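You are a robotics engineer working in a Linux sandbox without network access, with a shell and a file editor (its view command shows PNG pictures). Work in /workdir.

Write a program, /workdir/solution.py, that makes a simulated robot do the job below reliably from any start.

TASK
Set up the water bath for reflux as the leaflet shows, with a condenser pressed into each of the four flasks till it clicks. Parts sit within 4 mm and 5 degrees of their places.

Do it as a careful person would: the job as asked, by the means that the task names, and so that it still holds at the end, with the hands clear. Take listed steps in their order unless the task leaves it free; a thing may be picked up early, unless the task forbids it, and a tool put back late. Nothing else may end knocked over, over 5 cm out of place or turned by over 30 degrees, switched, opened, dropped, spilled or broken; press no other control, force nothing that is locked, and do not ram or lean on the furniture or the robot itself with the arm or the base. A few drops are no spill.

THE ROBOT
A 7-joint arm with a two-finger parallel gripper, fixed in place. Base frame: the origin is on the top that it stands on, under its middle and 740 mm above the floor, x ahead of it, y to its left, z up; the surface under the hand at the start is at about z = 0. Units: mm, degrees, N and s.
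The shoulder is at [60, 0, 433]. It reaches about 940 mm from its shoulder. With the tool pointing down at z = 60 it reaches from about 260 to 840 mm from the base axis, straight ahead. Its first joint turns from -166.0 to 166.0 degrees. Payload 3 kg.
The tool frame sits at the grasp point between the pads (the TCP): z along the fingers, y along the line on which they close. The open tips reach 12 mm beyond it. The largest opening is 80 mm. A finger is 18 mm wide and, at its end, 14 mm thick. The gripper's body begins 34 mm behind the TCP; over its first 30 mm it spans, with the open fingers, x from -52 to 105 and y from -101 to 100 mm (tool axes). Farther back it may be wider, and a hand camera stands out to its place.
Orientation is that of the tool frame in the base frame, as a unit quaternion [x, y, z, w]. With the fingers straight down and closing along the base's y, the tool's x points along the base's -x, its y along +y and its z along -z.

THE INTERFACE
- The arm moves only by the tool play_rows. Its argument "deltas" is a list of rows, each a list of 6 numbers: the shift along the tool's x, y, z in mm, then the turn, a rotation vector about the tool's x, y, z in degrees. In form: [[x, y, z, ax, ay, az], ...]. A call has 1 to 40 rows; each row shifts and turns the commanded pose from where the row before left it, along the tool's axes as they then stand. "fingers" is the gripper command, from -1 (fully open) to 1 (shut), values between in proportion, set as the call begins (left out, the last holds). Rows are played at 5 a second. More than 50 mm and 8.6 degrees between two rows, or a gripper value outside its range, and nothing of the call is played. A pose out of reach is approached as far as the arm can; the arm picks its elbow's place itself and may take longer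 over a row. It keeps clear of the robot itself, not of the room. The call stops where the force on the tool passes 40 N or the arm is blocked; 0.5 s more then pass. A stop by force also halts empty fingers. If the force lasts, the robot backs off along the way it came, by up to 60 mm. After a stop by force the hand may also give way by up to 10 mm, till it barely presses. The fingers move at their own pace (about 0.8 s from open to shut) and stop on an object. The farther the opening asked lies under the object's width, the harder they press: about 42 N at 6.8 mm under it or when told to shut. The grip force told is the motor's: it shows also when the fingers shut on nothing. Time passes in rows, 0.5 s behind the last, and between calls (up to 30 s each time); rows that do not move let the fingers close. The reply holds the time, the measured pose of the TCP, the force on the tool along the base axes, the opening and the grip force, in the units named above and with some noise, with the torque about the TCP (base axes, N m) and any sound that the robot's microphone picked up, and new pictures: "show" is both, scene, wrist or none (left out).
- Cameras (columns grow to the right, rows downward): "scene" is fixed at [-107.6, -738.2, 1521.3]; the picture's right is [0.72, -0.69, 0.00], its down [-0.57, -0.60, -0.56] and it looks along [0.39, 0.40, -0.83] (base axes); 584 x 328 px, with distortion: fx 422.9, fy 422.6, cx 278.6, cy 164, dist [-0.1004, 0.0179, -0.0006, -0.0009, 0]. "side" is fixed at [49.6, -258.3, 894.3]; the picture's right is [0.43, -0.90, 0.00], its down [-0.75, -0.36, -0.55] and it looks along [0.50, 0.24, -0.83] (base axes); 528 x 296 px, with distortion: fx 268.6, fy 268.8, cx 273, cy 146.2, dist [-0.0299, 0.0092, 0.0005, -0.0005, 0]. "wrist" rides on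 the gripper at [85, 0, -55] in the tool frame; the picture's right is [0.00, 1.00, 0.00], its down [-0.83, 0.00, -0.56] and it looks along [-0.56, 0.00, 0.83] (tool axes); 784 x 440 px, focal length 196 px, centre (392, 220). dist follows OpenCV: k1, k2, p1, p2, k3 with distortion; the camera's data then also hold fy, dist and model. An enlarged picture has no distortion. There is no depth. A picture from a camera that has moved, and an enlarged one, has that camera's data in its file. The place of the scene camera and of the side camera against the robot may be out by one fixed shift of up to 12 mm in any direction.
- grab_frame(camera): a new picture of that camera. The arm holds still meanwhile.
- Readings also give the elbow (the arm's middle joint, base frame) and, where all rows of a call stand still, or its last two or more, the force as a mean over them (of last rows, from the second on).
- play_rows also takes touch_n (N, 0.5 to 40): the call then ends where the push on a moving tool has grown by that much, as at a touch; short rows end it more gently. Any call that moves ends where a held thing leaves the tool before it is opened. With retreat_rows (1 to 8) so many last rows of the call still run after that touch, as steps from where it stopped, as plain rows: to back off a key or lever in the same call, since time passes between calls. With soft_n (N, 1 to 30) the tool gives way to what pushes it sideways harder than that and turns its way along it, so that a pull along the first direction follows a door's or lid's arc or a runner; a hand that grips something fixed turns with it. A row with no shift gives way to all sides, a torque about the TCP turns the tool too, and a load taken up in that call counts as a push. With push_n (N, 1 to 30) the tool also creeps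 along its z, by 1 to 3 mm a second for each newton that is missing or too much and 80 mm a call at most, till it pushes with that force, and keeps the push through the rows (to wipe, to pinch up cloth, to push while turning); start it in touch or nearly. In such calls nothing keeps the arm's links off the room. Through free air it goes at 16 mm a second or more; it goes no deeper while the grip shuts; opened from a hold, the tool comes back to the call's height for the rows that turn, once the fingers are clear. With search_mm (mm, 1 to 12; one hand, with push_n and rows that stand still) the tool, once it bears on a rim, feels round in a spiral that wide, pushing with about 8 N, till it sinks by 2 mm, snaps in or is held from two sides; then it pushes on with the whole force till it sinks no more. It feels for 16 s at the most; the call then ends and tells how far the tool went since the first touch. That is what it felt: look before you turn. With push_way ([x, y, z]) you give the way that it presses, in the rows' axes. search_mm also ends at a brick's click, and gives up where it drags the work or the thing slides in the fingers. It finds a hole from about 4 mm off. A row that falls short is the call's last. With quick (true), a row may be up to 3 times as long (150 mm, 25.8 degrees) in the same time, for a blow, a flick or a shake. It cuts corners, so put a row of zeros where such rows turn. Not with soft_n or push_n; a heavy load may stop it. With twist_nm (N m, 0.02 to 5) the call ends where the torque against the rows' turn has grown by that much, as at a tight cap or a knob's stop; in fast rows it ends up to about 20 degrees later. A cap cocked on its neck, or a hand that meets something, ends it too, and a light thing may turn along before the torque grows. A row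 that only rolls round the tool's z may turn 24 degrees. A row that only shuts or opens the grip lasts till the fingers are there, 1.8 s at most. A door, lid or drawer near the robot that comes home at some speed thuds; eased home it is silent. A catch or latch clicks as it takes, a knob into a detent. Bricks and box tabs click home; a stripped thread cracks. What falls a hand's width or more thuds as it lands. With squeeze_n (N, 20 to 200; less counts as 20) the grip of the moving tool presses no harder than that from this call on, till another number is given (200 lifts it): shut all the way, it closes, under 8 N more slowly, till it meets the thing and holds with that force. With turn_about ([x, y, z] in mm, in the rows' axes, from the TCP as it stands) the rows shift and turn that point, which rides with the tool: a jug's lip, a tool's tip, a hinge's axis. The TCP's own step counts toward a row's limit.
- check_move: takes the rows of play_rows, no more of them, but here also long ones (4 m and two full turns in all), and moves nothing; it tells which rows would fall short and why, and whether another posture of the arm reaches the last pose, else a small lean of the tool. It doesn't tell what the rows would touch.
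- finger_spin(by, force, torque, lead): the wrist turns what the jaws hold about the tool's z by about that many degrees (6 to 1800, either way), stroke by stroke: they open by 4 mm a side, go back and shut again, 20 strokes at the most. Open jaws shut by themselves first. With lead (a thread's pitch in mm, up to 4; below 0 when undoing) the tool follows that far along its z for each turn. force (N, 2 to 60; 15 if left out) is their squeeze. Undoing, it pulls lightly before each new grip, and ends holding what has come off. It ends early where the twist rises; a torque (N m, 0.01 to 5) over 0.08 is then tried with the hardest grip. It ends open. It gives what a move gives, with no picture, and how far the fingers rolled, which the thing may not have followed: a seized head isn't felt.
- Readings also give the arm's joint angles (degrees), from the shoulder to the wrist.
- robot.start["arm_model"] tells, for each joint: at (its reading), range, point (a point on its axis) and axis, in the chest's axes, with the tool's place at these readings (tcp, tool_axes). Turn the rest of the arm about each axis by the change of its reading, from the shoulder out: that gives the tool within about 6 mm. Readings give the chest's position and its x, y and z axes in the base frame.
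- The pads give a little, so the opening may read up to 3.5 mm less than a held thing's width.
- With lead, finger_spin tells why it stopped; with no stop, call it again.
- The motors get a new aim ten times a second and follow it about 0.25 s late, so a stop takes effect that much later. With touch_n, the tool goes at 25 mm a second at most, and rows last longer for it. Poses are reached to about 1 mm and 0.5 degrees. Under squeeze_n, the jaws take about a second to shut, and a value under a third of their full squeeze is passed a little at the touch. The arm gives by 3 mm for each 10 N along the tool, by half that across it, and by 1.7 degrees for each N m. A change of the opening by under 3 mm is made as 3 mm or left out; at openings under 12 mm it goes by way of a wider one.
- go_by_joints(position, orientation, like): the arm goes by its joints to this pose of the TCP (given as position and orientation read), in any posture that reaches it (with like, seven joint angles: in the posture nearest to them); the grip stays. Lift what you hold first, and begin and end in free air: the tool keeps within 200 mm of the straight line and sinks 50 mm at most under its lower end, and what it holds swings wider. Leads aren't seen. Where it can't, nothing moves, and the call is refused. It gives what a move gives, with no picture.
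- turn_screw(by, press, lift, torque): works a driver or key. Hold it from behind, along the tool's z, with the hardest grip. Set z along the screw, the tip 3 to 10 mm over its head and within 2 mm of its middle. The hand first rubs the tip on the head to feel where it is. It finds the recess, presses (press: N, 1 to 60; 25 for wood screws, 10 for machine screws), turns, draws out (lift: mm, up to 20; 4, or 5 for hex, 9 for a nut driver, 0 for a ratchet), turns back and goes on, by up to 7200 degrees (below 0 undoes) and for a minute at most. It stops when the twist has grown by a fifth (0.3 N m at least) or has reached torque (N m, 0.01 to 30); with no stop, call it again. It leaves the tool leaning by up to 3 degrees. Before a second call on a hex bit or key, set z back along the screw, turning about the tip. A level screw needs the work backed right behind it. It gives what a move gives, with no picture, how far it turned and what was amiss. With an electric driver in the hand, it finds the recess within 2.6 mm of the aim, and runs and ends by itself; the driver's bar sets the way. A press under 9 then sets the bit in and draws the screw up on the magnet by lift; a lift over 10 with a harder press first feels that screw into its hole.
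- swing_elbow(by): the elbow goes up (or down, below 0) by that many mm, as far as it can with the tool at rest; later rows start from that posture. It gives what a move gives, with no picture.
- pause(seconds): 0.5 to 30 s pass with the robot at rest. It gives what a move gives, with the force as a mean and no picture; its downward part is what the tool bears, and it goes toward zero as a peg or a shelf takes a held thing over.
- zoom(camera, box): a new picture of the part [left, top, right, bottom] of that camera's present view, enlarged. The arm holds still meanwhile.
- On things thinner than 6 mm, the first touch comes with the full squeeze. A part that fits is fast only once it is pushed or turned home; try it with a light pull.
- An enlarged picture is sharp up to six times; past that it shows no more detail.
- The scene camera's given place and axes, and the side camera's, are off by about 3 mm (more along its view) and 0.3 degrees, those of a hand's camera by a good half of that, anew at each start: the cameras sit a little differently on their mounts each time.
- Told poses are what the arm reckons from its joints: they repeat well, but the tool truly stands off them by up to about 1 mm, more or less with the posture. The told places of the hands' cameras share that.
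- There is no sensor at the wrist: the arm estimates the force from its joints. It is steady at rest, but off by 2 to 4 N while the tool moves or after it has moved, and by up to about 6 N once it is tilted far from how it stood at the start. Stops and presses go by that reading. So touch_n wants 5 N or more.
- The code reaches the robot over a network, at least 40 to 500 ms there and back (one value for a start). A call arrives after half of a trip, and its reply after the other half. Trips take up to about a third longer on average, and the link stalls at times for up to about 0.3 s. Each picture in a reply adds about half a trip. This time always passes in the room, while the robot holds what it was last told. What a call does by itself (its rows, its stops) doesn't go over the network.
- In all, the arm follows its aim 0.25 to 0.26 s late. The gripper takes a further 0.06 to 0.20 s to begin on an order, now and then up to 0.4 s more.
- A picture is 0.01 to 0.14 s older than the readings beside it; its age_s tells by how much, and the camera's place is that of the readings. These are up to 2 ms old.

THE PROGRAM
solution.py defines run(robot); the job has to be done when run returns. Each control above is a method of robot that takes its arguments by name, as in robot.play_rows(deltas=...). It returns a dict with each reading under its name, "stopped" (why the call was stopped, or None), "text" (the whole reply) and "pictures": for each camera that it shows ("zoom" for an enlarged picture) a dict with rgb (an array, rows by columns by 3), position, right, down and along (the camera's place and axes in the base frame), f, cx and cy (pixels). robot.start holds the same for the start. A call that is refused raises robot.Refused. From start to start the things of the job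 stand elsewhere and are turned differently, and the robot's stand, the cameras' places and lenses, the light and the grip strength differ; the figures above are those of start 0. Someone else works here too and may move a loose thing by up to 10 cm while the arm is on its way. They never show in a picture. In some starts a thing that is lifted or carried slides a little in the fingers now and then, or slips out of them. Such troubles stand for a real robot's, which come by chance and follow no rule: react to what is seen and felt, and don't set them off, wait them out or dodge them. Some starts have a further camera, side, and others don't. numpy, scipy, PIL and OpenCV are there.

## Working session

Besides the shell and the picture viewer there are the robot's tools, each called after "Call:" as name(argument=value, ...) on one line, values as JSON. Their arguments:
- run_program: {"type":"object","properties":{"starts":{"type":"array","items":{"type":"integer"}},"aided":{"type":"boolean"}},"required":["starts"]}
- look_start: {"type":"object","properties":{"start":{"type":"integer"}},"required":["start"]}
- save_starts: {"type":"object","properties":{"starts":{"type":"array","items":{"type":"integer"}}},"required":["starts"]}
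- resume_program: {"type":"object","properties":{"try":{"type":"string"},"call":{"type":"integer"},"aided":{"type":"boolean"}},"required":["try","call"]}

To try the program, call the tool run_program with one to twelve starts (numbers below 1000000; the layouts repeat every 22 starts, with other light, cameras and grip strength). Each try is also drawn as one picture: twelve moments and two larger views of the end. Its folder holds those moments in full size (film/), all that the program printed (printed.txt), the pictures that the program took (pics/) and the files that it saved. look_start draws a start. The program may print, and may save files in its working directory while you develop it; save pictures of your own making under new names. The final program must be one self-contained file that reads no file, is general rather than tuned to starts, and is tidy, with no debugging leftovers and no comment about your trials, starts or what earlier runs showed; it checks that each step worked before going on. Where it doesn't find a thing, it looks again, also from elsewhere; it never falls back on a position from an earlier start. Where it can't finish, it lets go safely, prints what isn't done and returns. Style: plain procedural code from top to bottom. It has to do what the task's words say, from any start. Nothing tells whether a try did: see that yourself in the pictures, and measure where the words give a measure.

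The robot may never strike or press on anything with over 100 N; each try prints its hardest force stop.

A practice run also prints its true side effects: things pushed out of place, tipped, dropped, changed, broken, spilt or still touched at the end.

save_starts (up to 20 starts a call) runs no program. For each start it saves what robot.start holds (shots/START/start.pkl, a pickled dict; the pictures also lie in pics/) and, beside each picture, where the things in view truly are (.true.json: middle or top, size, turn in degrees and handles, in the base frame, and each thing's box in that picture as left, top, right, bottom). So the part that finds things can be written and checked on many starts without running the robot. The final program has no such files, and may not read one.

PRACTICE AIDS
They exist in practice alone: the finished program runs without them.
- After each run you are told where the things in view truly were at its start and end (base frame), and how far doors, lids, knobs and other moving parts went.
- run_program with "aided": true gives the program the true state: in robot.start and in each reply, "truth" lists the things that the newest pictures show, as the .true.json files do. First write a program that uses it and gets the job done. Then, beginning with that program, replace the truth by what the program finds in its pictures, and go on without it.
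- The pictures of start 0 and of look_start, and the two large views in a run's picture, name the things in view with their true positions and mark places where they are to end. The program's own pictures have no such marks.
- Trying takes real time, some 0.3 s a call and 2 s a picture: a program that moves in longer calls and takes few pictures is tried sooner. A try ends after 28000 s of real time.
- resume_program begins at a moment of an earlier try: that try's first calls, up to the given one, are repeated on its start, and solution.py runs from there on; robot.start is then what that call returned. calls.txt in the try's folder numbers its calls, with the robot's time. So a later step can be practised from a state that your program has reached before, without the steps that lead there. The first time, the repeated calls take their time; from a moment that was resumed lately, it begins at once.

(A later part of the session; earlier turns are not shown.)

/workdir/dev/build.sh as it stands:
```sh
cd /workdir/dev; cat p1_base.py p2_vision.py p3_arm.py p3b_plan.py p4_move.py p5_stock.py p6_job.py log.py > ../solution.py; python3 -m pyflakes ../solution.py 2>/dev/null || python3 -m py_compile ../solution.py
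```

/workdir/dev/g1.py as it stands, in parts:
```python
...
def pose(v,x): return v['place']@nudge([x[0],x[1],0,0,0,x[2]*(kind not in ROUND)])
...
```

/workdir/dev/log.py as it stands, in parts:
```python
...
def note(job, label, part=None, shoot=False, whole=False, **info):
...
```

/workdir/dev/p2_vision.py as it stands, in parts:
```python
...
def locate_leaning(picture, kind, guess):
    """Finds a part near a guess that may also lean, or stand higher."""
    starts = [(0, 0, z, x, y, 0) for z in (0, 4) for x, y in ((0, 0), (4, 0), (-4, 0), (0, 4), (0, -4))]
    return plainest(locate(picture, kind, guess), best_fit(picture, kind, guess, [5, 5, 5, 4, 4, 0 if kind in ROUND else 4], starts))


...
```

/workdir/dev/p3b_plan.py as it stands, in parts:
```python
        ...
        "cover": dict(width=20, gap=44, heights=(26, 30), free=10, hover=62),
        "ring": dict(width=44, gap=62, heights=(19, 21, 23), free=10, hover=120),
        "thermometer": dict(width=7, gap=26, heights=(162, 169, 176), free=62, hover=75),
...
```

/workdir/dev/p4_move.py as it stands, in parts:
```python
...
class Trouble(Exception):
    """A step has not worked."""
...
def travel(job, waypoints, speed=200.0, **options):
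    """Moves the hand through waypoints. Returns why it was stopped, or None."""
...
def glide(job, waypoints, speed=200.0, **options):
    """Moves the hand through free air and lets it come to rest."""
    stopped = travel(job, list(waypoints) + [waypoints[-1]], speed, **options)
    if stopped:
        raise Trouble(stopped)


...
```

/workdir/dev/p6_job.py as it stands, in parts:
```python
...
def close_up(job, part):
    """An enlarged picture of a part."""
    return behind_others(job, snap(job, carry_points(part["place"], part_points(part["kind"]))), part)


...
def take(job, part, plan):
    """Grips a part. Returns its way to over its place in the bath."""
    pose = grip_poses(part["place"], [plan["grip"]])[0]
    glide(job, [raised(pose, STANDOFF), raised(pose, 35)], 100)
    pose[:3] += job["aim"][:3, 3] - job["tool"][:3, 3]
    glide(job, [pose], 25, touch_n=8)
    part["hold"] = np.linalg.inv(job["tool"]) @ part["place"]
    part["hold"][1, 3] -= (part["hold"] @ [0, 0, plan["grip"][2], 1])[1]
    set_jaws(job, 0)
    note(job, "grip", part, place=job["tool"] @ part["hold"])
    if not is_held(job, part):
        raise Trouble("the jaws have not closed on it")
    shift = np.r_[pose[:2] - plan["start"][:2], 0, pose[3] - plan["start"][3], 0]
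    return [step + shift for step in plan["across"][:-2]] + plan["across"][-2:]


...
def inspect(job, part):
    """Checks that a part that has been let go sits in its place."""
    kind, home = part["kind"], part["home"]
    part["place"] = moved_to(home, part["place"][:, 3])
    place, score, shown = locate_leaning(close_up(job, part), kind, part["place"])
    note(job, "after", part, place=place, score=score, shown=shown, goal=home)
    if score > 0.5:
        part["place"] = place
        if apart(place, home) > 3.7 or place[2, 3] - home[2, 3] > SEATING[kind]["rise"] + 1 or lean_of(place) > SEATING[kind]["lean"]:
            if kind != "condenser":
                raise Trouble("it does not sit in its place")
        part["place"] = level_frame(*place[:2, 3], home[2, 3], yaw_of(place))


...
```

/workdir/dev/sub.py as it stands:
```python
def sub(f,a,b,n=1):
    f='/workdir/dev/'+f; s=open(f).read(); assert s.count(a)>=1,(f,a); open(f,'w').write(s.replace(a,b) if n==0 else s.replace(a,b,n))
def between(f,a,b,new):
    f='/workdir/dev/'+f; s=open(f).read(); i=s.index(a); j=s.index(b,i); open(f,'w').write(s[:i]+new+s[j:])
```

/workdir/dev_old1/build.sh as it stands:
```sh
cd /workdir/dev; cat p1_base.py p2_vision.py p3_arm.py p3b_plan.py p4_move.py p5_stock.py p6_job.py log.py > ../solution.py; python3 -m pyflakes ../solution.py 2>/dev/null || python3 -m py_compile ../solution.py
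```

View /workdir/v/z.png

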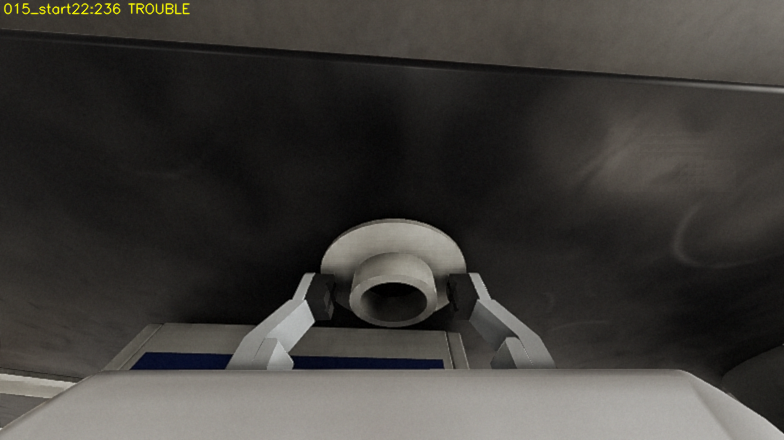

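```bash
cd /workdir; python3 - <<'E'
exec(open('/workdir/dev/sub.py').read())
sub('p6_job.py','''    glide(job, [pose], 25, touch_n=8)
''','''    if travel(job, [pose, pose], 25, touch_n=8) and job["pose"][2] > pose[2] + 3:
        raise Trouble("the hand has met something")
''')
sub('p3b_plan.py','heights=(19, 21, 23)','heights=(20, 22)')
sub('p6_job.py','''    place, score, shown = locate_leaning(close_up(job, part), kind, part["place"])
    note(job, "after"''','''    place, score, shown = (locate if kind == "thermometer" else locate_leaning)(close_up(job, part), kind, part["place"])
    note(job, "after"''')
E
sh dev/build.sh
```

```text
(no output)
```

Call:
run_program(starts=[33,45,46,47,48,49,50,51,52,53,54,58], aided=true)

```text
start 33: the program ran to its end; ended at 742 s after 435 calls; force stops 0; side effects: none; picture: runs/016_start33/film.png
truly, at the start (base frame, mm): flask rack middle [67.0, -824.0, 36.0], turned 94.0 degrees; bath cover middle [308.0, -787.0, 18.0], turned 92.0 degrees; reflux flask middle [162.0, -392.0, 55.0], turned -119.0 degrees; cover ring middle [320.0, -614.0, 12.0], turned -90.0 degrees; reflux flask middle [159.0, -269.0, 55.0], turned -84.0 degrees; cover ring middle [327.0, -498.0, 12.0], turned -86.0 degrees; reflux flask middle [225.0, -147.0, 55.0], turned -101.0 degrees; cover ring middle [360.0, -381.0, 12.0], turned -107.0 degrees; reflux flask middle [363.0, -181.0, 55.0], turned -92.0 degrees; cover ring middle [347.0, -269.0, 12.0], turned -90.0 degrees; bath thermometer middle [58.0, -192.0, 101.0], turned -89.0 degrees; air condenser middle [61.0, -397.0, 124.0], turned -89.0 degrees; air condenser middle [60.0, -347.0, 124.0], turned -89.0 degrees; air condenser middle [60.0, -297.0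, 124.0], turned -89.0 degrees; air condenser middle [59.0, -247.0, 124.0], turned -89.0 degrees
truly, at the end (base frame, mm): flask rack middle [170.0, -541.0, 62.0], turned 90.0 degrees; bath cover middle [171.0, -539.0, 117.0], turned 90.0 degrees; reflux flask middle [214.0, -583.0, 85.0], turned -89.0 degrees; cover ring middle [127.0, -496.0, 115.0], turned -87.0 degrees; reflux flask middle [214.0, -495.0, 85.0], turned -88.0 degrees; cover ring middle [126.0, -584.0, 115.0], turned -78.0 degrees; reflux flask middle [126.0, -496.0, 85.0], turned 170.0 degrees; cover ring middle [216.0, -581.0, 115.0], turned -119.0 degrees; reflux flask middle [126.0, -584.0, 85.0], turned -145.0 degrees; cover ring middle [215.0, -496.0, 115.0], turned -120.0 degrees; bath thermometer middle [94.0, -539.0, 148.0], turned -71.0 degrees; air condenser middle [214.0, -583.0, 202.0], turned -75.0 degrees; air condenser middle [126.0, -584.0, 202.0], turned -53.0 degrees; air condenser middle [214.0, -495.0, 202.0], turned -72.0 degrees; air condenser middle [126.0, -496.0, 202.0], turned -130.0 degrees; leaflet middle [-158.0, -453.0, 133.0], turned 85.0 degrees
108  200s TROUBLE text=it is not where it was

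start 45: the program ran to its end; ended at 619 s after 428 calls; force stops 0; side effects: none; picture: runs/016_start45/film.png
truly, at the start (base frame, mm): flask rack middle [56.0, 318.0, 36.0], turned 51.0 degrees; bath cover middle [239.0, 156.0, 18.0], turned 47.0 degrees; reflux flask middle [456.0, 473.0, 55.0], turned -108.0 degrees; cover ring middle [404.0, 248.0, 12.0], turned -141.0 degrees; reflux flask middle [515.0, 586.0, 55.0], turned -99.0 degrees; cover ring middle [464.0, 327.0, 12.0], turned -135.0 degrees; reflux flask middle [614.0, 661.0, 55.0], turned -140.0 degrees; cover ring middle [570.0, 401.0, 12.0], turned -134.0 degrees; reflux flask middle [724.0, 564.0, 55.0], turned -145.0 degrees; cover ring middle [638.0, 483.0, 12.0], turned -144.0 degrees; bath thermometer middle [466.0, 710.0, 101.0], turned -155.0 degrees; air condenser middle [280.0, 625.0, 124.0], turned -155.0 degrees; air condenser middle [325.0, 645.0, 124.0], turned -155.0 degrees; air condenser middle [371.0, 666.0, 124.0], turned -155.0 degrees; air condenser middle [416.0, 687.0, 124.0], turned -155.0 degrees
truly, at the end (base frame, mm): flask rack middle [305.0, 418.0, 62.0], turned 45.0 degrees; bath cover middle [305.0, 418.0, 117.0], turned 45.0 degrees; reflux flask middle [304.0, 478.0, 85.0], turned -50.0 degrees; cover ring middle [366.0, 418.0, 115.0], turned -124.0 degrees; reflux flask middle [366.0, 416.0, 85.0], turned -81.0 degrees; cover ring middle [303.0, 480.0, 115.0], turned -114.0 degrees; reflux flask middle [243.0, 417.0, 85.0], turned -94.0 degrees; cover ring middle [243.0, 417.0, 115.0], turned -106.0 degrees; reflux flask middle [303.0, 355.0, 85.0], turned -83.0 degrees; cover ring middle [305.0, 356.0, 115.0], turned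 -128.0 degrees; bath thermometer middle [250.0, 472.0, 148.0], turned -149.0 degrees; air condenser middle [304.0, 478.0, 202.0], turned -163.0 degrees; air condenser middle [366.0, 416.0, 202.0], turned -170.0 degrees; air condenser middle [243.0, 417.0, 202.0], turned -154.0 degrees; air condenser middle [303.0, 355.0, 202.0], turned -163.0 degrees

start 46: the program ran to its end; ended at 703 s after 461 calls; force stops 0; side effects: none; picture: runs/016_start46/film.png
truly, at the start (base frame, mm): flask rack middle [308.0, 192.0, 36.0], turned 0.0 degrees; bath cover middle [267.0, -39.0, 18.0], turned 6.0 degrees; reflux flask middle [695.0, 24.0, 55.0], turned -179.0 degrees; cover ring middle [447.0, -116.0, 12.0], turned -178.0 degrees; reflux flask middle [782.0, 34.0, 55.0], turned 166.0 degrees; cover ring middle [565.0, -100.0, 12.0], turned -177.0 degrees; reflux flask middle [928.0, 15.0, 55.0], turned -177.0 degrees; cover ring middle [676.0, -85.0, 12.0], turned -160.0 degrees; reflux flask middle [923.0, -109.0, 55.0], turned 168.0 degrees; cover ring middle [813.0, -104.0, 12.0], turned -164.0 degrees; bath thermometer middle [886.0, 230.0, 101.0], turned -161.0 degrees; air condenser middle [692.0, 162.0, 124.0], turned -161.0 degrees; air condenser middle [739.0, 178.0, 124.0], turned -161.0 degrees; air condenser middle [787.0, 195.0, 124.0], turned -161.0 degrees; air condenser middle [834.0, 211.0, 124.0], turned -161.0 degrees
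truly, at the end (base frame, mm): flask rack middle [511.0, 81.0, 62.0], turned 0.0 degrees; bath cover middle [509.0, 81.0, 117.0], turned 0.0 degrees; reflux flask middle [555.0, 125.0, 85.0], turned -167.0 degrees; cover ring middle [465.0, 126.0, 115.0], turned -144.0 degrees; reflux flask middle [554.0, 36.0, 85.0], turned 168.0 degrees; cover ring middle [554.0, 126.0, 115.0], turned -153.0 degrees; reflux flask middle [467.0, 124.0, 85.0], turned -83.0 degrees; cover ring middle [553.0, 37.0, 115.0], turned -148.0 degrees; reflux flask middle [466.0, 37.0, 85.0], turned -131.0 degrees; cover ring middle [466.0, 37.0, 115.0], turned -149.0 degrees; bath thermometer middle [510.0, 156.0, 148.0], turned -141.0 degrees; air condenser middle [555.0, 125.0, 202.0], turned -161.0 degrees; air condenser middle [554.0, 36.0, 202.0], turned -142.0 degrees; air condenser middle [467.0, 124.0, 202.0], turned -159.0 degrees; air condenser middle [466.0, 37.0, 202.0], turned -171.0 degrees
 64  114s TROUBLE text=stopped in row 11: the held thing left the tool; the commanded pose is now the measured

start 47: the program ran to its end; ended at 96 s after 55 calls; force stops 0; side effects: none; picture: runs/016_start47/film.png
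truly, at the start (base frame, mm): flask rack middle [257.0, 181.0, 36.0], turned -8.0 degrees; bath cover middle [259.0, -41.0, 18.0], turned -3.0 degrees; reflux flask middle [691.0, 66.0, 55.0], turned -155.0 degrees; cover ring middle [439.0, -84.0, 12.0], turned 156.0 degrees; reflux flask middle [795.0, 18.0, 55.0], turned -164.0 degrees; cover ring middle [562.0, -108.0, 12.0], turned -165.0 degrees; reflux flask middle [887.0, 39.0, 55.0], turned -179.0 degrees; cover ring middle [676.0, -67.0, 12.0], turned -169.0 degrees; reflux flask middle [921.0, -84.0, 55.0], turned -165.0 degrees; cover ring middle [804.0, -107.0, 12.0], turned -177.0 degrees; bath thermometer middle [932.0, 166.0, 101.0], turned 177.0 degrees; air condenser middle [727.0, 176.0, 124.0], turned 177.0 degrees; air condenser middle [777.0, 174.0, 124.0], turned 177.0 degrees; air condenser middle [827.0, 171.0, 124.0], turned 177.0 degrees; air condenser middle [877.0, 169.0, 124.0], turned 177.0 degrees; leaflet middle [456.0, 398.0, 133.0], turned -1.0 degrees
truly, at the end (base frame, mm): flask rack middle [257.0, 182.0, 36.0], turned -8.0 degrees; bath cover middle [259.0, -41.0, 18.0], turned -3.0 degrees; reflux flask middle [691.0, 66.0, 55.0], turned -155.0 degrees; cover ring middle [439.0, -84.0, 12.0], turned 156.0 degrees; reflux flask middle [795.0, 18.0, 55.0], turned -164.0 degrees; cover ring middle [562.0, -108.0, 12.0], turned -165.0 degrees; reflux flask middle [887.0, 39.0, 55.0], turned -179.0 degrees; cover ring middle [676.0, -67.0, 12.0], turned -169.0 degrees; reflux flask middle [921.0, -84.0, 55.0], turned -165.0 degrees; cover ring middle [804.0, -107.0, 12.0], turned -177.0 degrees; bath thermometer middle [932.0, 166.0, 101.0], turned 177.0 degrees; air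 condenser middle [727.0, 176.0, 124.0], turned 177.0 degrees; air condenser middle [777.0, 174.0, 124.0], turned 177.0 degrees; air condenser middle [827.0, 171.0, 124.0], turned 177.0 degrees; air condenser middle [877.0, 169.0, 124.0], turned 177.0 degrees; leaflet middle [456.0, 398.0, 133.0], turned -1.0 degrees
 49   90s TROUBLE text=the arm fell short
 50   92s TROUBLE text=the arm fell short
 51   93s TROUBLE text=the arm fell short
 52   94s TROUBLE text=the arm fell short
 53   94s TROUBLE text=the arm fell short
 54   95s TROUBLE text=the arm fell short
Not done: a rack is not in place: the arm fell short
Traceback (most recent call last):
  File "solution.py", line 1455, in run
    plain_run(Spy(robot))
    ~~~~~~~~~^^^^^^^^^^^^
  File "solution.py", line 1361, in run
    rise(job)
    ~~~~^^^^^
  File "solution.py", line 1274, in rise
    glide(job, next(ways, [at_height(job["pose"], HIGH)]))
    ~~~~~^^^^^^^^^^^^^^^^^^^^^^^^^^^^^^^^^^^^^^^^^^^^^^^^^
  File "solution.py", line 889, in glide
    raise Trouble(stopped)
<run_path>.Trouble: the arm fell short

start 48: the program ran to its end; ended at 258 s after 136 calls; force stops 0; side effects: none; picture: runs/016_start48/film.png
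truly, at the start (base frame, mm): flask rack middle [308.0, -34.0, 36.0], turned 1.0 degrees; bath cover middle [216.0, -252.0, 18.0], turned -2.0 degrees; reflux flask middle [676.0, -176.0, 55.0], turned 170.0 degrees; cover ring middle [437.0, -296.0, 12.0], turned 155.0 degrees; reflux flask middle [783.0, -164.0, 55.0], turned -169.0 degrees; cover ring middle [571.0, -271.0, 12.0], turned -176.0 degrees; reflux flask middle [900.0, -184.0, 55.0], turned -177.0 degrees; cover ring middle [681.0, -311.0, 12.0], turned -173.0 degrees; reflux flask middle [892.0, -295.0, 55.0], turned -159.0 degrees; cover ring middle [793.0, -309.0, 12.0], turned 176.0 degrees; bath thermometer middle [900.0, -43.0, 101.0], turned -175.0 degrees; air condenser middle [696.0, -61.0, 124.0], turned -175.0 degrees; air condenser middle [746.0, -57.0, 124.0], turned -175.0 degrees; air condenser middle [795.0, -52.0, 124.0], turned -175.0 degrees; air condenser middle [845.0, -48.0, 124.0], turned -175.0 degrees
truly, at the end (base frame, mm): flask rack middle [483.0, -40.0, 106.0], turned 149.0 degrees; bath cover middle [216.0, -252.0, 18.0], turned -2.0 degrees; reflux flask middle [676.0, -176.0, 55.0], turned 170.0 degrees; cover ring middle [437.0, -296.0, 12.0], turned 155.0 degrees; reflux flask middle [783.0, -164.0, 55.0], turned -169.0 degrees; cover ring middle [571.0, -271.0, 12.0], turned -176.0 degrees; reflux flask middle [900.0, -184.0, 55.0], turned -177.0 degrees; cover ring middle [681.0, -311.0, 12.0], turned -173.0 degrees; reflux flask middle [892.0, -295.0, 55.0], turned -159.0 degrees; cover ring middle [793.0, -309.0, 12.0], turned 176.0 degrees; bath thermometer middle [900.0, -43.0, 101.0], turned -175.0 degrees; air condenser middle [696.0, -61.0, 124.0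], turned -175.0 degrees; air condenser middle [746.0, -57.0, 124.0], turned -175.0 degrees; air condenser middle [795.0, -52.0, 124.0], turned -175.0 degrees; air condenser middle [845.0, -48.0, 124.0], turned -175.0 degrees
 46   79s TROUBLE text=stopped in row 10: the held thing left the tool; the commanded pose is now the measured
 62  114s TROUBLE text=stopped in row 14: the held thing left the tool; the commanded pose is now the measured
 78  146s TROUBLE text=stopped in row 14: the held thing left the tool; the commanded pose is now the measured
 82  153s TROUBLE text=none was found
109  207s TROUBLE text=none was found
136  258s TROUBLE text=none was found
Not done: a rack is not in place: none was found

start 49: the program ran to its end; ended at 741 s after 431 calls; force stops 0; side effects: none; picture: runs/016_start49/film.png
truly, at the start (base frame, mm): flask rack middle [255.0, 190.0, 36.0], turned 3.0 degrees; bath cover middle [236.0, -30.0, 18.0], turned 0.0 degrees; reflux flask middle [668.0, 5.0, 55.0], turned 162.0 degrees; cover ring middle [415.0, -112.0, 12.0], turned -171.0 degrees; reflux flask middle [779.0, -7.0, 55.0], turned 180.0 degrees; cover ring middle [540.0, -79.0, 12.0], turned 170.0 degrees; reflux flask middle [916.0, 6.0, 55.0], turned -169.0 degrees; cover ring middle [664.0, -117.0, 12.0], turned -171.0 degrees; reflux flask middle [889.0, -89.0, 55.0], turned 165.0 degrees; cover ring middle [767.0, -98.0, 12.0], turned 174.0 degrees; bath thermometer middle [861.0, 130.0, 101.0], turned 161.0 degrees; air condenser middle [668.0, 197.0, 124.0], turned 161.0 degrees; air condenser middle [715.0, 180.0, 124.0], turned 161.0 degrees; air condenser middle [762.0, 164.0, 124.0], turned 161.0 degrees; air condenser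 middle [810.0, 148.0, 124.0], turned 161.0 degrees; condenser holder middle [767.0, 162.0, 31.0], turned -19.0 degrees
truly, at the end (base frame, mm): flask rack middle [512.0, 80.0, 62.0], turned 0.0 degrees; bath cover middle [511.0, 79.0, 117.0], turned 0.0 degrees; reflux flask middle [554.0, 123.0, 85.0], turned -139.0 degrees; cover ring middle [555.0, 35.0, 115.0], turned -149.0 degrees; reflux flask middle [554.0, 36.0, 85.0], turned -176.0 degrees; cover ring middle [555.0, 124.0, 115.0], turned -167.0 degrees; reflux flask middle [467.0, 36.0, 85.0], turned -122.0 degrees; cover ring middle [467.0, 124.0, 115.0], turned -145.0 degrees; reflux flask middle [468.0, 124.0, 85.0], turned -157.0 degrees; cover ring middle [467.0, 36.0, 115.0], turned -173.0 degrees; bath thermometer middle [510.0, 156.0, 148.0], turned 177.0 degrees; air condenser middle [554.0, 123.0, 202.0], turned 157.0 degrees; air condenser middle [554.0, 36.0, 202.0], turned 134.0 degrees; air condenser middle [468.0, 124.0, 202.0], turned 165.0 degrees; air condenser middle [467.0, 36.0, 202.0], turned 155.0 degrees
203  380s TROUBLE text=it is not where it was

start 50: the program ran to its end; ended at 729 s after 461 calls; force stops 0; side effects: none; picture: runs/016_start50/film.png
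truly, at the start (base frame, mm): flask rack middle [290.0, 184.0, 36.0], turned -4.0 degrees; bath cover middle [270.0, -43.0, 18.0], turned -8.0 degrees; reflux flask middle [667.0, 62.0, 55.0], turned 168.0 degrees; cover ring middle [448.0, -93.0, 12.0], turned -179.0 degrees; reflux flask middle [774.0, 76.0, 55.0], turned -163.0 degrees; cover ring middle [552.0, -84.0, 12.0], turned -166.0 degrees; reflux flask middle [918.0, 123.0, 55.0], turned 156.0 degrees; cover ring middle [681.0, -50.0, 12.0], turned -169.0 degrees; reflux flask middle [937.0, -11.0, 55.0], turned -168.0 degrees; cover ring middle [826.0, -53.0, 12.0], turned 145.0 degrees; bath thermometer middle [787.0, 214.0, 101.0], turned 175.0 degrees; air condenser middle [583.0, 232.0, 124.0], turned 175.0 degrees; air condenser middle [632.0, 228.0, 124.0], turned 175.0 degrees; air condenser middle [682.0, 223.0, 124.0], turned 175.0 degrees; air condenser middle [732.0, 219.0, 124.0], turned 175.0 degrees; leaflet middle [508.0, 402.0, 133.0], turned -2.0 degrees
truly, at the end (base frame, mm): flask rack middle [508.0, 80.0, 62.0], turned 0.0 degrees; bath cover middle [511.0, 81.0, 117.0], turned 0.0 degrees; reflux flask middle [553.0, 126.0, 85.0], turned -140.0 degrees; cover ring middle [465.0, 125.0, 115.0], turned -149.0 degrees; reflux flask middle [554.0, 37.0, 85.0], turned -165.0 degrees; cover ring middle [554.0, 125.0, 115.0], turned -143.0 degrees; reflux flask middle [465.0, 124.0, 85.0], turned -138.0 degrees; cover ring middle [554.0, 37.0, 115.0], turned -160.0 degrees; reflux flask middle [466.0, 36.0, 85.0], turned -114.0 degrees; cover ring middle [465.0, 37.0, 115.0], turned 155.0 degrees; bath thermometer middle [510.0, 157.0, 148.0], turned 177.0 degrees; air condenser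 middle [553.0, 126.0, 202.0], turned 165.0 degrees; air condenser middle [554.0, 37.0, 202.0], turned 127.0 degrees; air condenser middle [465.0, 124.0, 202.0], turned 172.0 degrees; air condenser middle [466.0, 36.0, 202.0], turned 161.0 degrees
120  214s TROUBLE text=it does not sit in its place
163  284s TROUBLE text=it does not sit in its place

start 51: the program ran to its end; ended at 725 s after 419 calls; force stops 1, the hardest at 40 N; side effects: none; picture: runs/016_start51/film.png
truly, at the start (base frame, mm): flask rack middle [239.0, 192.0, 36.0], turned 7.0 degrees; bath cover middle [264.0, -59.0, 18.0], turned 2.0 degrees; reflux flask middle [677.0, 38.0, 55.0], turned 165.0 degrees; cover ring middle [454.0, -94.0, 12.0], turned 172.0 degrees; reflux flask middle [792.0, 16.0, 55.0], turned -179.0 degrees; cover ring middle [559.0, -115.0, 12.0], turned -178.0 degrees; reflux flask middle [922.0, 15.0, 55.0], turned 176.0 degrees; cover ring middle [680.0, -60.0, 12.0], turned 173.0 degrees; reflux flask middle [883.0, -109.0, 55.0], turned 157.0 degrees; cover ring middle [785.0, -83.0, 12.0], turned 179.0 degrees; bath thermometer middle [885.0, 181.0, 101.0], turned -172.0 degrees; air condenser middle [682.0, 153.0, 124.0], turned -172.0 degrees; air condenser middle [732.0, 159.0, 124.0], turned -172.0 degrees; air condenser middle [781.0, 166.0, 124.0], turned -172.0 degrees; air condenser middle [831.0, 173.0, 124.0], turned -172.0 degrees; leaflet middle [588.0, 379.0, 133.0], turned 3.0 degrees
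truly, at the end (base frame, mm): flask rack middle [511.0, 80.0, 62.0], turned 0.0 degrees; bath cover middle [510.0, 80.0, 117.0], turned 0.0 degrees; reflux flask middle [554.0, 123.0, 85.0], turned -169.0 degrees; cover ring middle [467.0, 124.0, 115.0], turned -158.0 degrees; reflux flask middle [554.0, 37.0, 85.0], turned -175.0 degrees; cover ring middle [554.0, 125.0, 115.0], turned -151.0 degrees; reflux flask middle [466.0, 37.0, 85.0], turned -138.0 degrees; cover ring middle [554.0, 36.0, 115.0], turned -177.0 degrees; reflux flask middle [466.0, 123.0, 85.0], turned -163.0 degrees; cover ring middle [466.0, 35.0, 115.0], turned -169.0 degrees; bath thermometer middle [510.0, 156.0, 148.0], turned 176.0 degrees; air condenser middle [554.0, 123.0, 202.0], turned -171.0 degrees; air condenser middle [554.0, 37.0, 202.0], turned -151.0 degrees; air condenser middle [466.0, 123.0, 202.0], turned -164.0 degrees; air condenser middle [466.0, 37.0, 202.0], turned -180.0 degrees

start 52: the program ran to its end; ended at 880 s after 440 calls; force stops 0; side effects: none; picture: runs/016_start52/film.png
truly, at the start (base frame, mm): flask rack middle [248.0, 195.0, 36.0], turned -2.0 degrees; bath cover middle [281.0, -10.0, 18.0], turned 0.0 degrees; reflux flask middle [670.0, 134.0, 55.0], turned 164.0 degrees; cover ring middle [451.0, -87.0, 12.0], turned -170.0 degrees; reflux flask middle [780.0, 106.0, 55.0], turned 166.0 degrees; cover ring middle [560.0, -73.0, 12.0], turned 175.0 degrees; reflux flask middle [903.0, 76.0, 55.0], turned -174.0 degrees; cover ring middle [671.0, -124.0, 12.0], turned -180.0 degrees; reflux flask middle [933.0, -12.0, 55.0], turned 177.0 degrees; cover ring middle [705.0, -18.0, 12.0], turned 180.0 degrees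; bath thermometer middle [816.0, 244.0, 101.0], turned -178.0 degrees; air condenser middle [612.0, 236.0, 124.0], turned -178.0 degrees; air condenser middle [662.0, 238.0, 124.0], turned -178.0 degrees; air condenser middle [711.0, 240.0, 124.0], turned -178.0 degrees; air condenser middle [761.0, 242.0, 124.0], turned -178.0 degrees
truly, at the end (base frame, mm): flask rack middle [510.0, 81.0, 62.0], turned 0.0 degrees; bath cover middle [511.0, 81.0, 117.0], turned 0.0 degrees; reflux flask middle [554.0, 126.0, 85.0], turned 165.0 degrees; cover ring middle [467.0, 126.0, 115.0], turned -140.0 degrees; reflux flask middle [553.0, 38.0, 85.0], turned 174.0 degrees; cover ring middle [555.0, 127.0, 115.0], turned -147.0 degrees; reflux flask middle [466.0, 124.0, 85.0], turned -120.0 degrees; cover ring middle [554.0, 38.0, 115.0], turned -164.0 degrees; reflux flask middle [467.0, 38.0, 85.0], turned -129.0 degrees; cover ring middle [466.0, 38.0, 115.0], turned -174.0 degrees; bath thermometer middle [511.0, 158.0, 148.0], turned 177.0 degrees; air condenser middle [554.0, 126.0, 202.0], turned 173.0 degrees; air condenser middle [553.0, 38.0, 202.0], turned 150.0 degrees; air condenser middle [466.0, 124.0, 202.0], turned 179.0 degrees; air condenser middle [467.0, 38.0, 202.0], turned 168.0 degrees
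 91  203s TROUBLE text=it is not where it was

start 53: the program ran to its end; ended at 720 s after 424 calls; force stops 0; side effects: none; picture: runs/016_start53/film.png
truly, at the start (base frame, mm): flask rack middle [272.0, 174.0, 36.0], turned 3.0 degrees; bath cover middle [246.0, -46.0, 18.0], turned 4.0 degrees; reflux flask middle [671.0, 77.0, 55.0], turned 160.0 degrees; cover ring middle [436.0, -71.0, 12.0], turned -163.0 degrees; reflux flask middle [796.0, 23.0, 55.0], turned 174.0 degrees; cover ring middle [547.0, -123.0, 12.0], turned 180.0 degrees; reflux flask middle [913.0, 35.0, 55.0], turned -166.0 degrees; cover ring middle [663.0, -119.0, 12.0], turned 176.0 degrees; reflux flask middle [931.0, -111.0, 55.0], turned -175.0 degrees; cover ring middle [792.0, -107.0, 12.0], turned 179.0 degrees; bath thermometer middle [916.0, 183.0, 101.0], turned 177.0 degrees; air condenser middle [711.0, 195.0, 124.0], turned 177.0 degrees; air condenser middle [761.0, 192.0, 124.0], turned 177.0 degrees; air condenser middle [811.0, 189.0, 124.0], turned 177.0 degrees; air condenser middle [861.0, 186.0, 124.0], turned 177.0 degrees; leaflet middle [514.0, 411.0, 133.0], turned 1.0 degrees
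truly, at the end (base frame, mm): flask rack middle [511.0, 79.0, 62.0], turned 0.0 degrees; bath cover middle [510.0, 80.0, 117.0], turned 0.0 degrees; reflux flask middle [553.0, 123.0, 85.0], turned -163.0 degrees; cover ring middle [466.0, 124.0, 115.0], turned -136.0 degrees; reflux flask middle [554.0, 36.0, 85.0], turned 161.0 degrees; cover ring middle [554.0, 125.0, 115.0], turned -152.0 degrees; reflux flask middle [466.0, 122.0, 85.0], turned -122.0 degrees; cover ring middle [554.0, 36.0, 115.0], turned -169.0 degrees; reflux flask middle [467.0, 37.0, 85.0], turned -114.0 degrees; cover ring middle [466.0, 36.0, 115.0], turned -168.0 degrees; bath thermometer middle [510.0, 155.0, 148.0], turned -176.0 degrees; air condenser middle [553.0, 123.0, 202.0], turned 174.0 degrees; air condenser middle [554.0, 36.0, 202.0], turned 135.0 degrees; air condenser middle [466.0, 122.0, 202.0], turned 179.0 degrees; air condenser middle [467.0, 37.0, 202.0], turned -146.0 degrees

start 54: the program ran to its end; ended at 805 s after 430 calls; force stops 0; side effects: none; picture: runs/016_start54/film.png
truly, at the start (base frame, mm): flask rack middle [297.0, 193.0, 36.0], turned 1.0 degrees; bath cover middle [281.0, -20.0, 18.0], turned 1.0 degrees; reflux flask middle [691.0, 8.0, 55.0], turned 167.0 degrees; cover ring middle [463.0, -77.0, 12.0], turned 179.0 degrees; reflux flask middle [787.0, -2.0, 55.0], turned 180.0 degrees; cover ring middle [562.0, -91.0, 12.0], turned 177.0 degrees; reflux flask middle [923.0, 26.0, 55.0], turned 149.0 degrees; cover ring middle [679.0, -96.0, 12.0], turned -174.0 degrees; reflux flask middle [931.0, -91.0, 55.0], turned -177.0 degrees; cover ring middle [804.0, -111.0, 12.0], turned 169.0 degrees; bath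 thermometer middle [930.0, 214.0, 101.0], turned -163.0 degrees; air condenser middle [735.0, 153.0, 124.0], turned -163.0 degrees; air condenser middle [782.0, 168.0, 124.0], turned -163.0 degrees; air condenser middle [830.0, 182.0, 124.0], turned -163.0 degrees; air condenser middle [878.0, 197.0, 124.0], turned -163.0 degrees; leaflet middle [476.0, 411.0, 133.0], turned -1.0 degrees
truly, at the end (base frame, mm): flask rack middle [511.0, 80.0, 62.0], turned 0.0 degrees; bath cover middle [510.0, 80.0, 117.0], turned 0.0 degrees; reflux flask middle [553.0, 124.0, 85.0], turned -156.0 degrees; cover ring middle [467.0, 125.0, 115.0], turned -153.0 degrees; reflux flask middle [554.0, 36.0, 85.0], turned 169.0 degrees; cover ring middle [555.0, 124.0, 115.0], turned -158.0 degrees; reflux flask middle [465.0, 124.0, 85.0], turned -135.0 degrees; cover ring middle [554.0, 36.0, 115.0], turned -161.0 degrees; reflux flask middle [466.0, 36.0, 85.0], turned -118.0 degrees; cover ring middle [466.0, 36.0, 115.0], turned -177.0 degrees; bath thermometer middle [511.0, 156.0, 148.0], turned 35.0 degrees; air condenser middle [553.0, 124.0, 202.0], turned -162.0 degrees; air condenser middle [554.0, 36.0, 202.0], turned -142.0 degrees; air condenser middle [465.0, 124.0, 202.0], turned -159.0 degrees; air condenser middle [466.0, 36.0, 202.0], turned -126.0 degrees
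 62  137s TROUBLE text=it is not where it was

start 58: the program ran to its end; ended at 692 s after 437 calls; force stops 0; side effects: none; picture: runs/016_start58/film.png
truly, at the start (base frame, mm): flask rack middle [287.0, 86.0, 36.0], turned -14.0 degrees; bath cover middle [215.0, -160.0, 18.0], turned 2.0 degrees; reflux flask middle [676.0, -77.0, 55.0], turned -158.0 degrees; cover ring middle [407.0, -165.0, 12.0], turned -169.0 degrees; reflux flask middle [778.0, -98.0, 55.0], turned 173.0 degrees; cover ring middle [534.0, -186.0, 12.0], turned 176.0 degrees; reflux flask middle [916.0, -103.0, 55.0], turned 163.0 degrees; cover ring middle [654.0, -213.0, 12.0], turned 180.0 degrees; reflux flask middle [919.0, -210.0, 55.0], turned -173.0 degrees; cover ring middle [796.0, -208.0, 12.0], turned -161.0 degrees; bath thermometer middle [927.0, 66.0, 101.0], turned -171.0 degrees; air condenser middle [725.0, 34.0, 124.0], turned -171.0 degrees; air condenser middle [774.0, 42.0, 124.0], turned -171.0 degrees; air condenser middle [823.0, 49.0, 124.0], turned -171.0 degrees; air condenser middle [873.0, 57.0, 124.0], turned -171.0 degrees; leaflet middle [492.0, 324.0, 133.0], turned -1.0 degrees
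truly, at the end (base frame, mm): flask rack middle [510.0, -20.0, 62.0], turned 1.0 degrees; bath cover middle [511.0, -20.0, 117.0], turned 0.0 degrees; reflux flask middle [553.0, -64.0, 85.0], turned -128.0 degrees; cover ring middle [467.0, -63.0, 115.0], turned -153.0 degrees; reflux flask middle [554.0, 25.0, 85.0], turned 171.0 degrees; cover ring middle [555.0, -63.0, 115.0], turned -170.0 degrees; reflux flask middle [467.0, -64.0, 85.0], turned -151.0 degrees; cover ring middle [554.0, 25.0, 115.0], turned -158.0 degrees; reflux flask middle [466.0, 24.0, 85.0], turned 157.0 degrees; cover ring middle [465.0, 24.0, 115.0], turned -143.0 degrees; bath thermometer middle [510.0, 56.0, 148.0], turned -156.0 degrees; air condenser middle [553.0, -64.0, 202.0], turned 179.0 degrees; air condenser middle [554.0, 25.0, 202.0], turned 158.0 degrees; air condenser middle [467.0, -64.0, 202.0], turned 176.0 degrees; air condenser middle [466.0, 24.0, 202.0], turned 174.0 degrees; leaflet middle [492.0, 324.0, 133.0], turned -1.0 degrees
 91  175s TROUBLE text=it is not where it was
```

```bash
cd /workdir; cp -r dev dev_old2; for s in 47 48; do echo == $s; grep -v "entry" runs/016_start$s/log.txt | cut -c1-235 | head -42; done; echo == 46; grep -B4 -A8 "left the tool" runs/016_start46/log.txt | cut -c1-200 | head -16
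```

```text
== 47
 22   32s bath [509.0, 79.2, 0.0] -0.01 agree=0.95 blue=0.07 mount=[0.71, 0.69, 4.06] bloom=0.44
 25   40s stock ho0 ra1 co1 fl0 ri1
 28   47s stock ho1 ra1 co1 fl4 ri4
 31   54s stock ho1 ra1 co1 fl4 ri4
 31   54s plan grip=[-2.0, -7.0, 62.0, 0.0] cost=24.73 want=[51.0, -41.0, -10.0, 158.0, -2.0, 67.0, 46.0]
 35   66s hover rack true[257, 181, 36] tilt0 err[-0.8, 0.5, 0.0] yawerr -0.3 lean 0.0 moved[0.5, 1.1, 0.0] score=0.87 shown=0.92
 38   72s grip rack true[257, 181, 36] tilt0 err[-0.9, 0.4, -0.2] yawerr -0.4 lean 0.0 gap 16.0 F[-1.0, 1.0, 2.0] lag[0.3, 0.1, -0.3]
 41   75s TROUBLE rack true[336, 179, 165] tilt0 err[-79.8, 2.5, -129.0] yawerr -1.3 gap 16.0 F[-0.0, 1.0, -2.0] lag[0.0, 0.0, 0.0] text=the arm fell short
 43   79s hand rack true[257, 181, 47] tilt0 err[-1.3, -0.2, -0.2] yawerr -0.2 lean 0.0 moved[0.1, -0.4, 0.3] score=0.81 shown=0.82
 47   88s down rack true[257, 181, 36] tilt0 err[-0.4, 0.3, 0.1] yawerr -0.3 lean 0.0 togoal[0.3, -0.2, 0.1] gap 16.0 F[-2.0, 1.0, -0.0] lag[0.0, 0.0, 0.0] text=TOUCH sway=0.0
 49   90s TROUBLE text=the arm fell short
 50   92s TROUBLE text=the arm fell short
 51   93s TROUBLE text=the arm fell short
 52   94s TROUBLE text=the arm fell short
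 53   94s TROUBLE text=the arm fell short
 54   95s TROUBLE text=the arm fell short
== 48
 25   34s bath [510.4, -121.0, 0.0] -0.06 agree=0.95 blue=0.12 mount=[0.67, -0.89, 2.81] bloom=0.38
 28   42s stock ho0 ra1 co1 fl0 ri1
 31   49s stock ho1 ra1 co1 fl4 ri4
 34   55s stock ho1 ra1 co1 fl4 ri4
 34   55s plan grip=[-38.0, -7.0, 62.0, 0.0] cost=26.4 want=[8.0, -42.0, -17.0, 158.0, -8.0, 69.0, 37.0]
 38   67s hover rack true[308, -34, 36] tilt0 err[0.9, -1.6, -0.0] yawerr 0.3 lean 0.0 moved[-0.2, -0.5, 0.0] score=0.89 shown=0.95
 41   73s grip rack true[308, -34, 36] tilt0 err[0.9, -1.5, -0.0] yawerr 0.3 lean 0.0 gap 15.5 F[-0.0, 0.0, 2.0] lag[-0.2, 0.1, 0.3]
   stop: 43 play_rows stopped in row 10: the held thing left the tool; the commanded pose is now the measured one
 44   76s TROUBLE rack true[294, 39, 41] tilt1 err[14.9, -74.6, -5.0] yawerr 22.3 gap 0.0 F[-2.0, 0.0, -0.0] lag[0.0, 0.0, 0.0] text=stopped in row 10: the held thing left the tool; the commanded pose is now the measured one
 46   79s TROUBLE text=stopped in row 10: the held thing left the tool; the commanded pose is now the measured one
 50   88s stock ho1 ra1 co1 fl4 ri4
 50   88s plan grip=[-36.0, -7.0, 62.0, 0.0] cost=33.54 want=[20.0, -38.0, -10.0, 157.0, -1.0, 66.0, 49.0]
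 54  101s hover rack true[292, 37, 36] tilt0 err[0.9, -1.2, 0.0] yawerr 0.1 lean 0.0 moved[-0.3, -0.9, 0.0] score=0.9 shown=0.96
 57  107s grip rack true[292, 37, 36] tilt0 err[0.8, -1.2, -0.0] yawerr 0.1 lean 0.0 gap 15.5 F[2.0, 0.0, 2.0] lag[0.1, 0.2, -0.7]
   stop: 59 play_rows stopped in row 14: the held thing left the tool; the commanded pose is now the measured one
 60  111s TROUBLE rack true[299, 53, 40] tilt2 err[-6.1, -17.2, -4.0] yawerr -10.9 gap 0.0 F[0.0, 0.0, 2.0] lag[0.0, 0.0, 0.0] text=stopped in row 14: the held thing left the tool; the commanded pose is now the measured one
 62  114s TROUBLE text=stopped in row 14: the held thing left the tool; the commanded pose is now the measured one
 66  122s stock ho1 ra1 co1 fl4 ri4
 66  122s plan grip=[132.0, 7.0, 62.0, 0.0] cost=34.38 want=[-68.0, -29.0, 58.0, 136.0, 30.0, 69.0, -159.0]
 70  133s hover rack true[297, 51, 36] tilt0 err[-0.1, -1.0, 0.0] yawerr 0.2 lean 0.0 moved[-0.9, -0.3, 0.0] score=0.91 shown=0.98
 73  138s grip rack true[297, 51, 36] tilt0 err[-0.2, -1.2, -0.3] yawerr 0.2 lean 0.0 gap 15.8 F[-0.0, 1.0, 0.0] lag[0.1, -0.1, -0.6]
   stop: 75 play_rows stopped in row 14: the held thing left the tool; the commanded pose is now the measured one
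 76  143s TROUBLE rack true[485, -41, 108] tilt112 err[-188.1, 91.0, -72.0] yawerr 18.2 gap 0.0 F[-0.0, 1.0, 0.0] lag[0.0, 0.0, 0.0] text=stopped in row 14: the held thing left the tool; the commanded pose is now the measured one
 78  146s TROUBLE text=stopped in row 14: the held thing left the tool; the commanded pose is now the measured one
 82  153s stock ho1 ra0 co1 fl4 ri4
 82  153s TROUBLE text=none was found
 85  158s stock ho1 ra0 co1 fl4 ri4
 88  164s stock ho1 ra0 co1 fl4 ri4
 91  170s stock ho1 ra0 co1 fl4 ri4
 94  175s stock ho1 ra0 co1 fl4 ri4
 97  181s stock ho1 ra0 co1 fl4 ri4
100  187s stock ho1 ra0 co1 fl4 ri4
103  193s stock ho1 ra0 co1 fl4 ri4
106  200s stock ho1 ra0 co1 fl4 ri4
109  207s stock ho1 ra0 co1 fl4 ri4
109  207s TROUBLE text=none was found
112  211s stock ho1 ra0 co1 fl4 ri4
115  218s stock ho1 ra0 co1 fl4 ri4
118  224s stock ho1 ra0 co1 fl4 ri4
121  229s stock ho1 ra0 co1 fl4 ri4
124  234s stock ho1 ra0 co1 fl4 ri4
127  240s stock ho1 ra0 co1 fl4 ri4
== 46
 52   91s stock ho1 ra1 co1 fl4 ri4
 52   91s plan grip=[-52.0, 0.0, 62.0, 0.0] cost=14.45 want=[38.0, -36.0, 0.0, 160.0, 0.0, 56.0, 90.0]
 56  103s hover rack true[308, 192, 36] tilt0 err[1.5, 0.0, 0.0] yawerr -0.1 lean 0.0 moved[3.0, -2.0, 0.0] score=0.85 shown=0.96
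 59  108s grip rack true[308, 192, 36] tilt0 err[1.3, -0.1, -0.1] yawerr -0.0 lean 0.0 gap 15.4 F[-4.0, 0.0, -0.0] lag[-0.1, -0.1, -0.2]
   stop: 61 play_rows stopped in row 11: the held thing left the tool; the commanded pose is now the measured one
 62  112s TROUBLE rack true[301, 249, 40] tilt1 err[8.5, -57.0, -4.0] yawerr 3.9 gap 0.0 F[-0.0, 1.0, 1.0] lag[0.0, 0.0, 0.0] text=stopped in row 11: the held thing left the tool; the commanded pose i
 64  114s TROUBLE text=stopped in row 11: the held thing left the tool; the commanded pose is now the measured one
 68  119s stock ho1 ra1 co1 fl4 ri4
 68  119s plan grip=[106.0, 0.0, 62.0, 0.0] cost=11.86 want=[46.0, -34.0, 0.0, 158.0, 0.0, 56.0, -60.0]
 72  129s hover rack true[300, 245, 36] tilt0 err[-0.8, 0.4, -0.0] yawerr -0.3 lean 0.0 moved[0.6, -0.9, 0.0] score=0.92 shown=1.0
 75  134s grip rack true[300, 245, 36] tilt0 err[-0.4, 0.6, 0.0] yawerr -0.4 lean 0.0 gap 15.4 F[-0.0, 1.0, -1.0] lag[0.5, 0.1, 0.6]
 78  139s hand rack true[510, 80, 166] tilt0 err[-1.8, 0.8, -0.2] yawerr -0.6 lean 0.4 moved[-0.6, -0.2, 0.2] score=0.77 shown=0.87
 79  143s entry rack lean 0.4 togoal[0.5, 0.5, 88.7] gap 15.4 F[-1.0, -1.0, -3.0] lag[0.5, 0.0, 0.6]
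 82  152s hand rack true[511, 81, 134] tilt0 err[-2.2, 0.4, 0.4] yawerr -0.6 lean 0.4 moved[-0.2, -0.3, 0.0] score=0.84 shown=0.87
 85  160s down rack true[511, 81, 62] tilt0 err[-2.2, 0.3, 0.2] yawerr -0.6 lean 0.5 togoal[-0.2, -0.5, 0.2] gap 15.4 F[-1.0, 0.0, -4.0] lag[0.0, 0.0, 0.0] text=TOUCH sway=1.5
```

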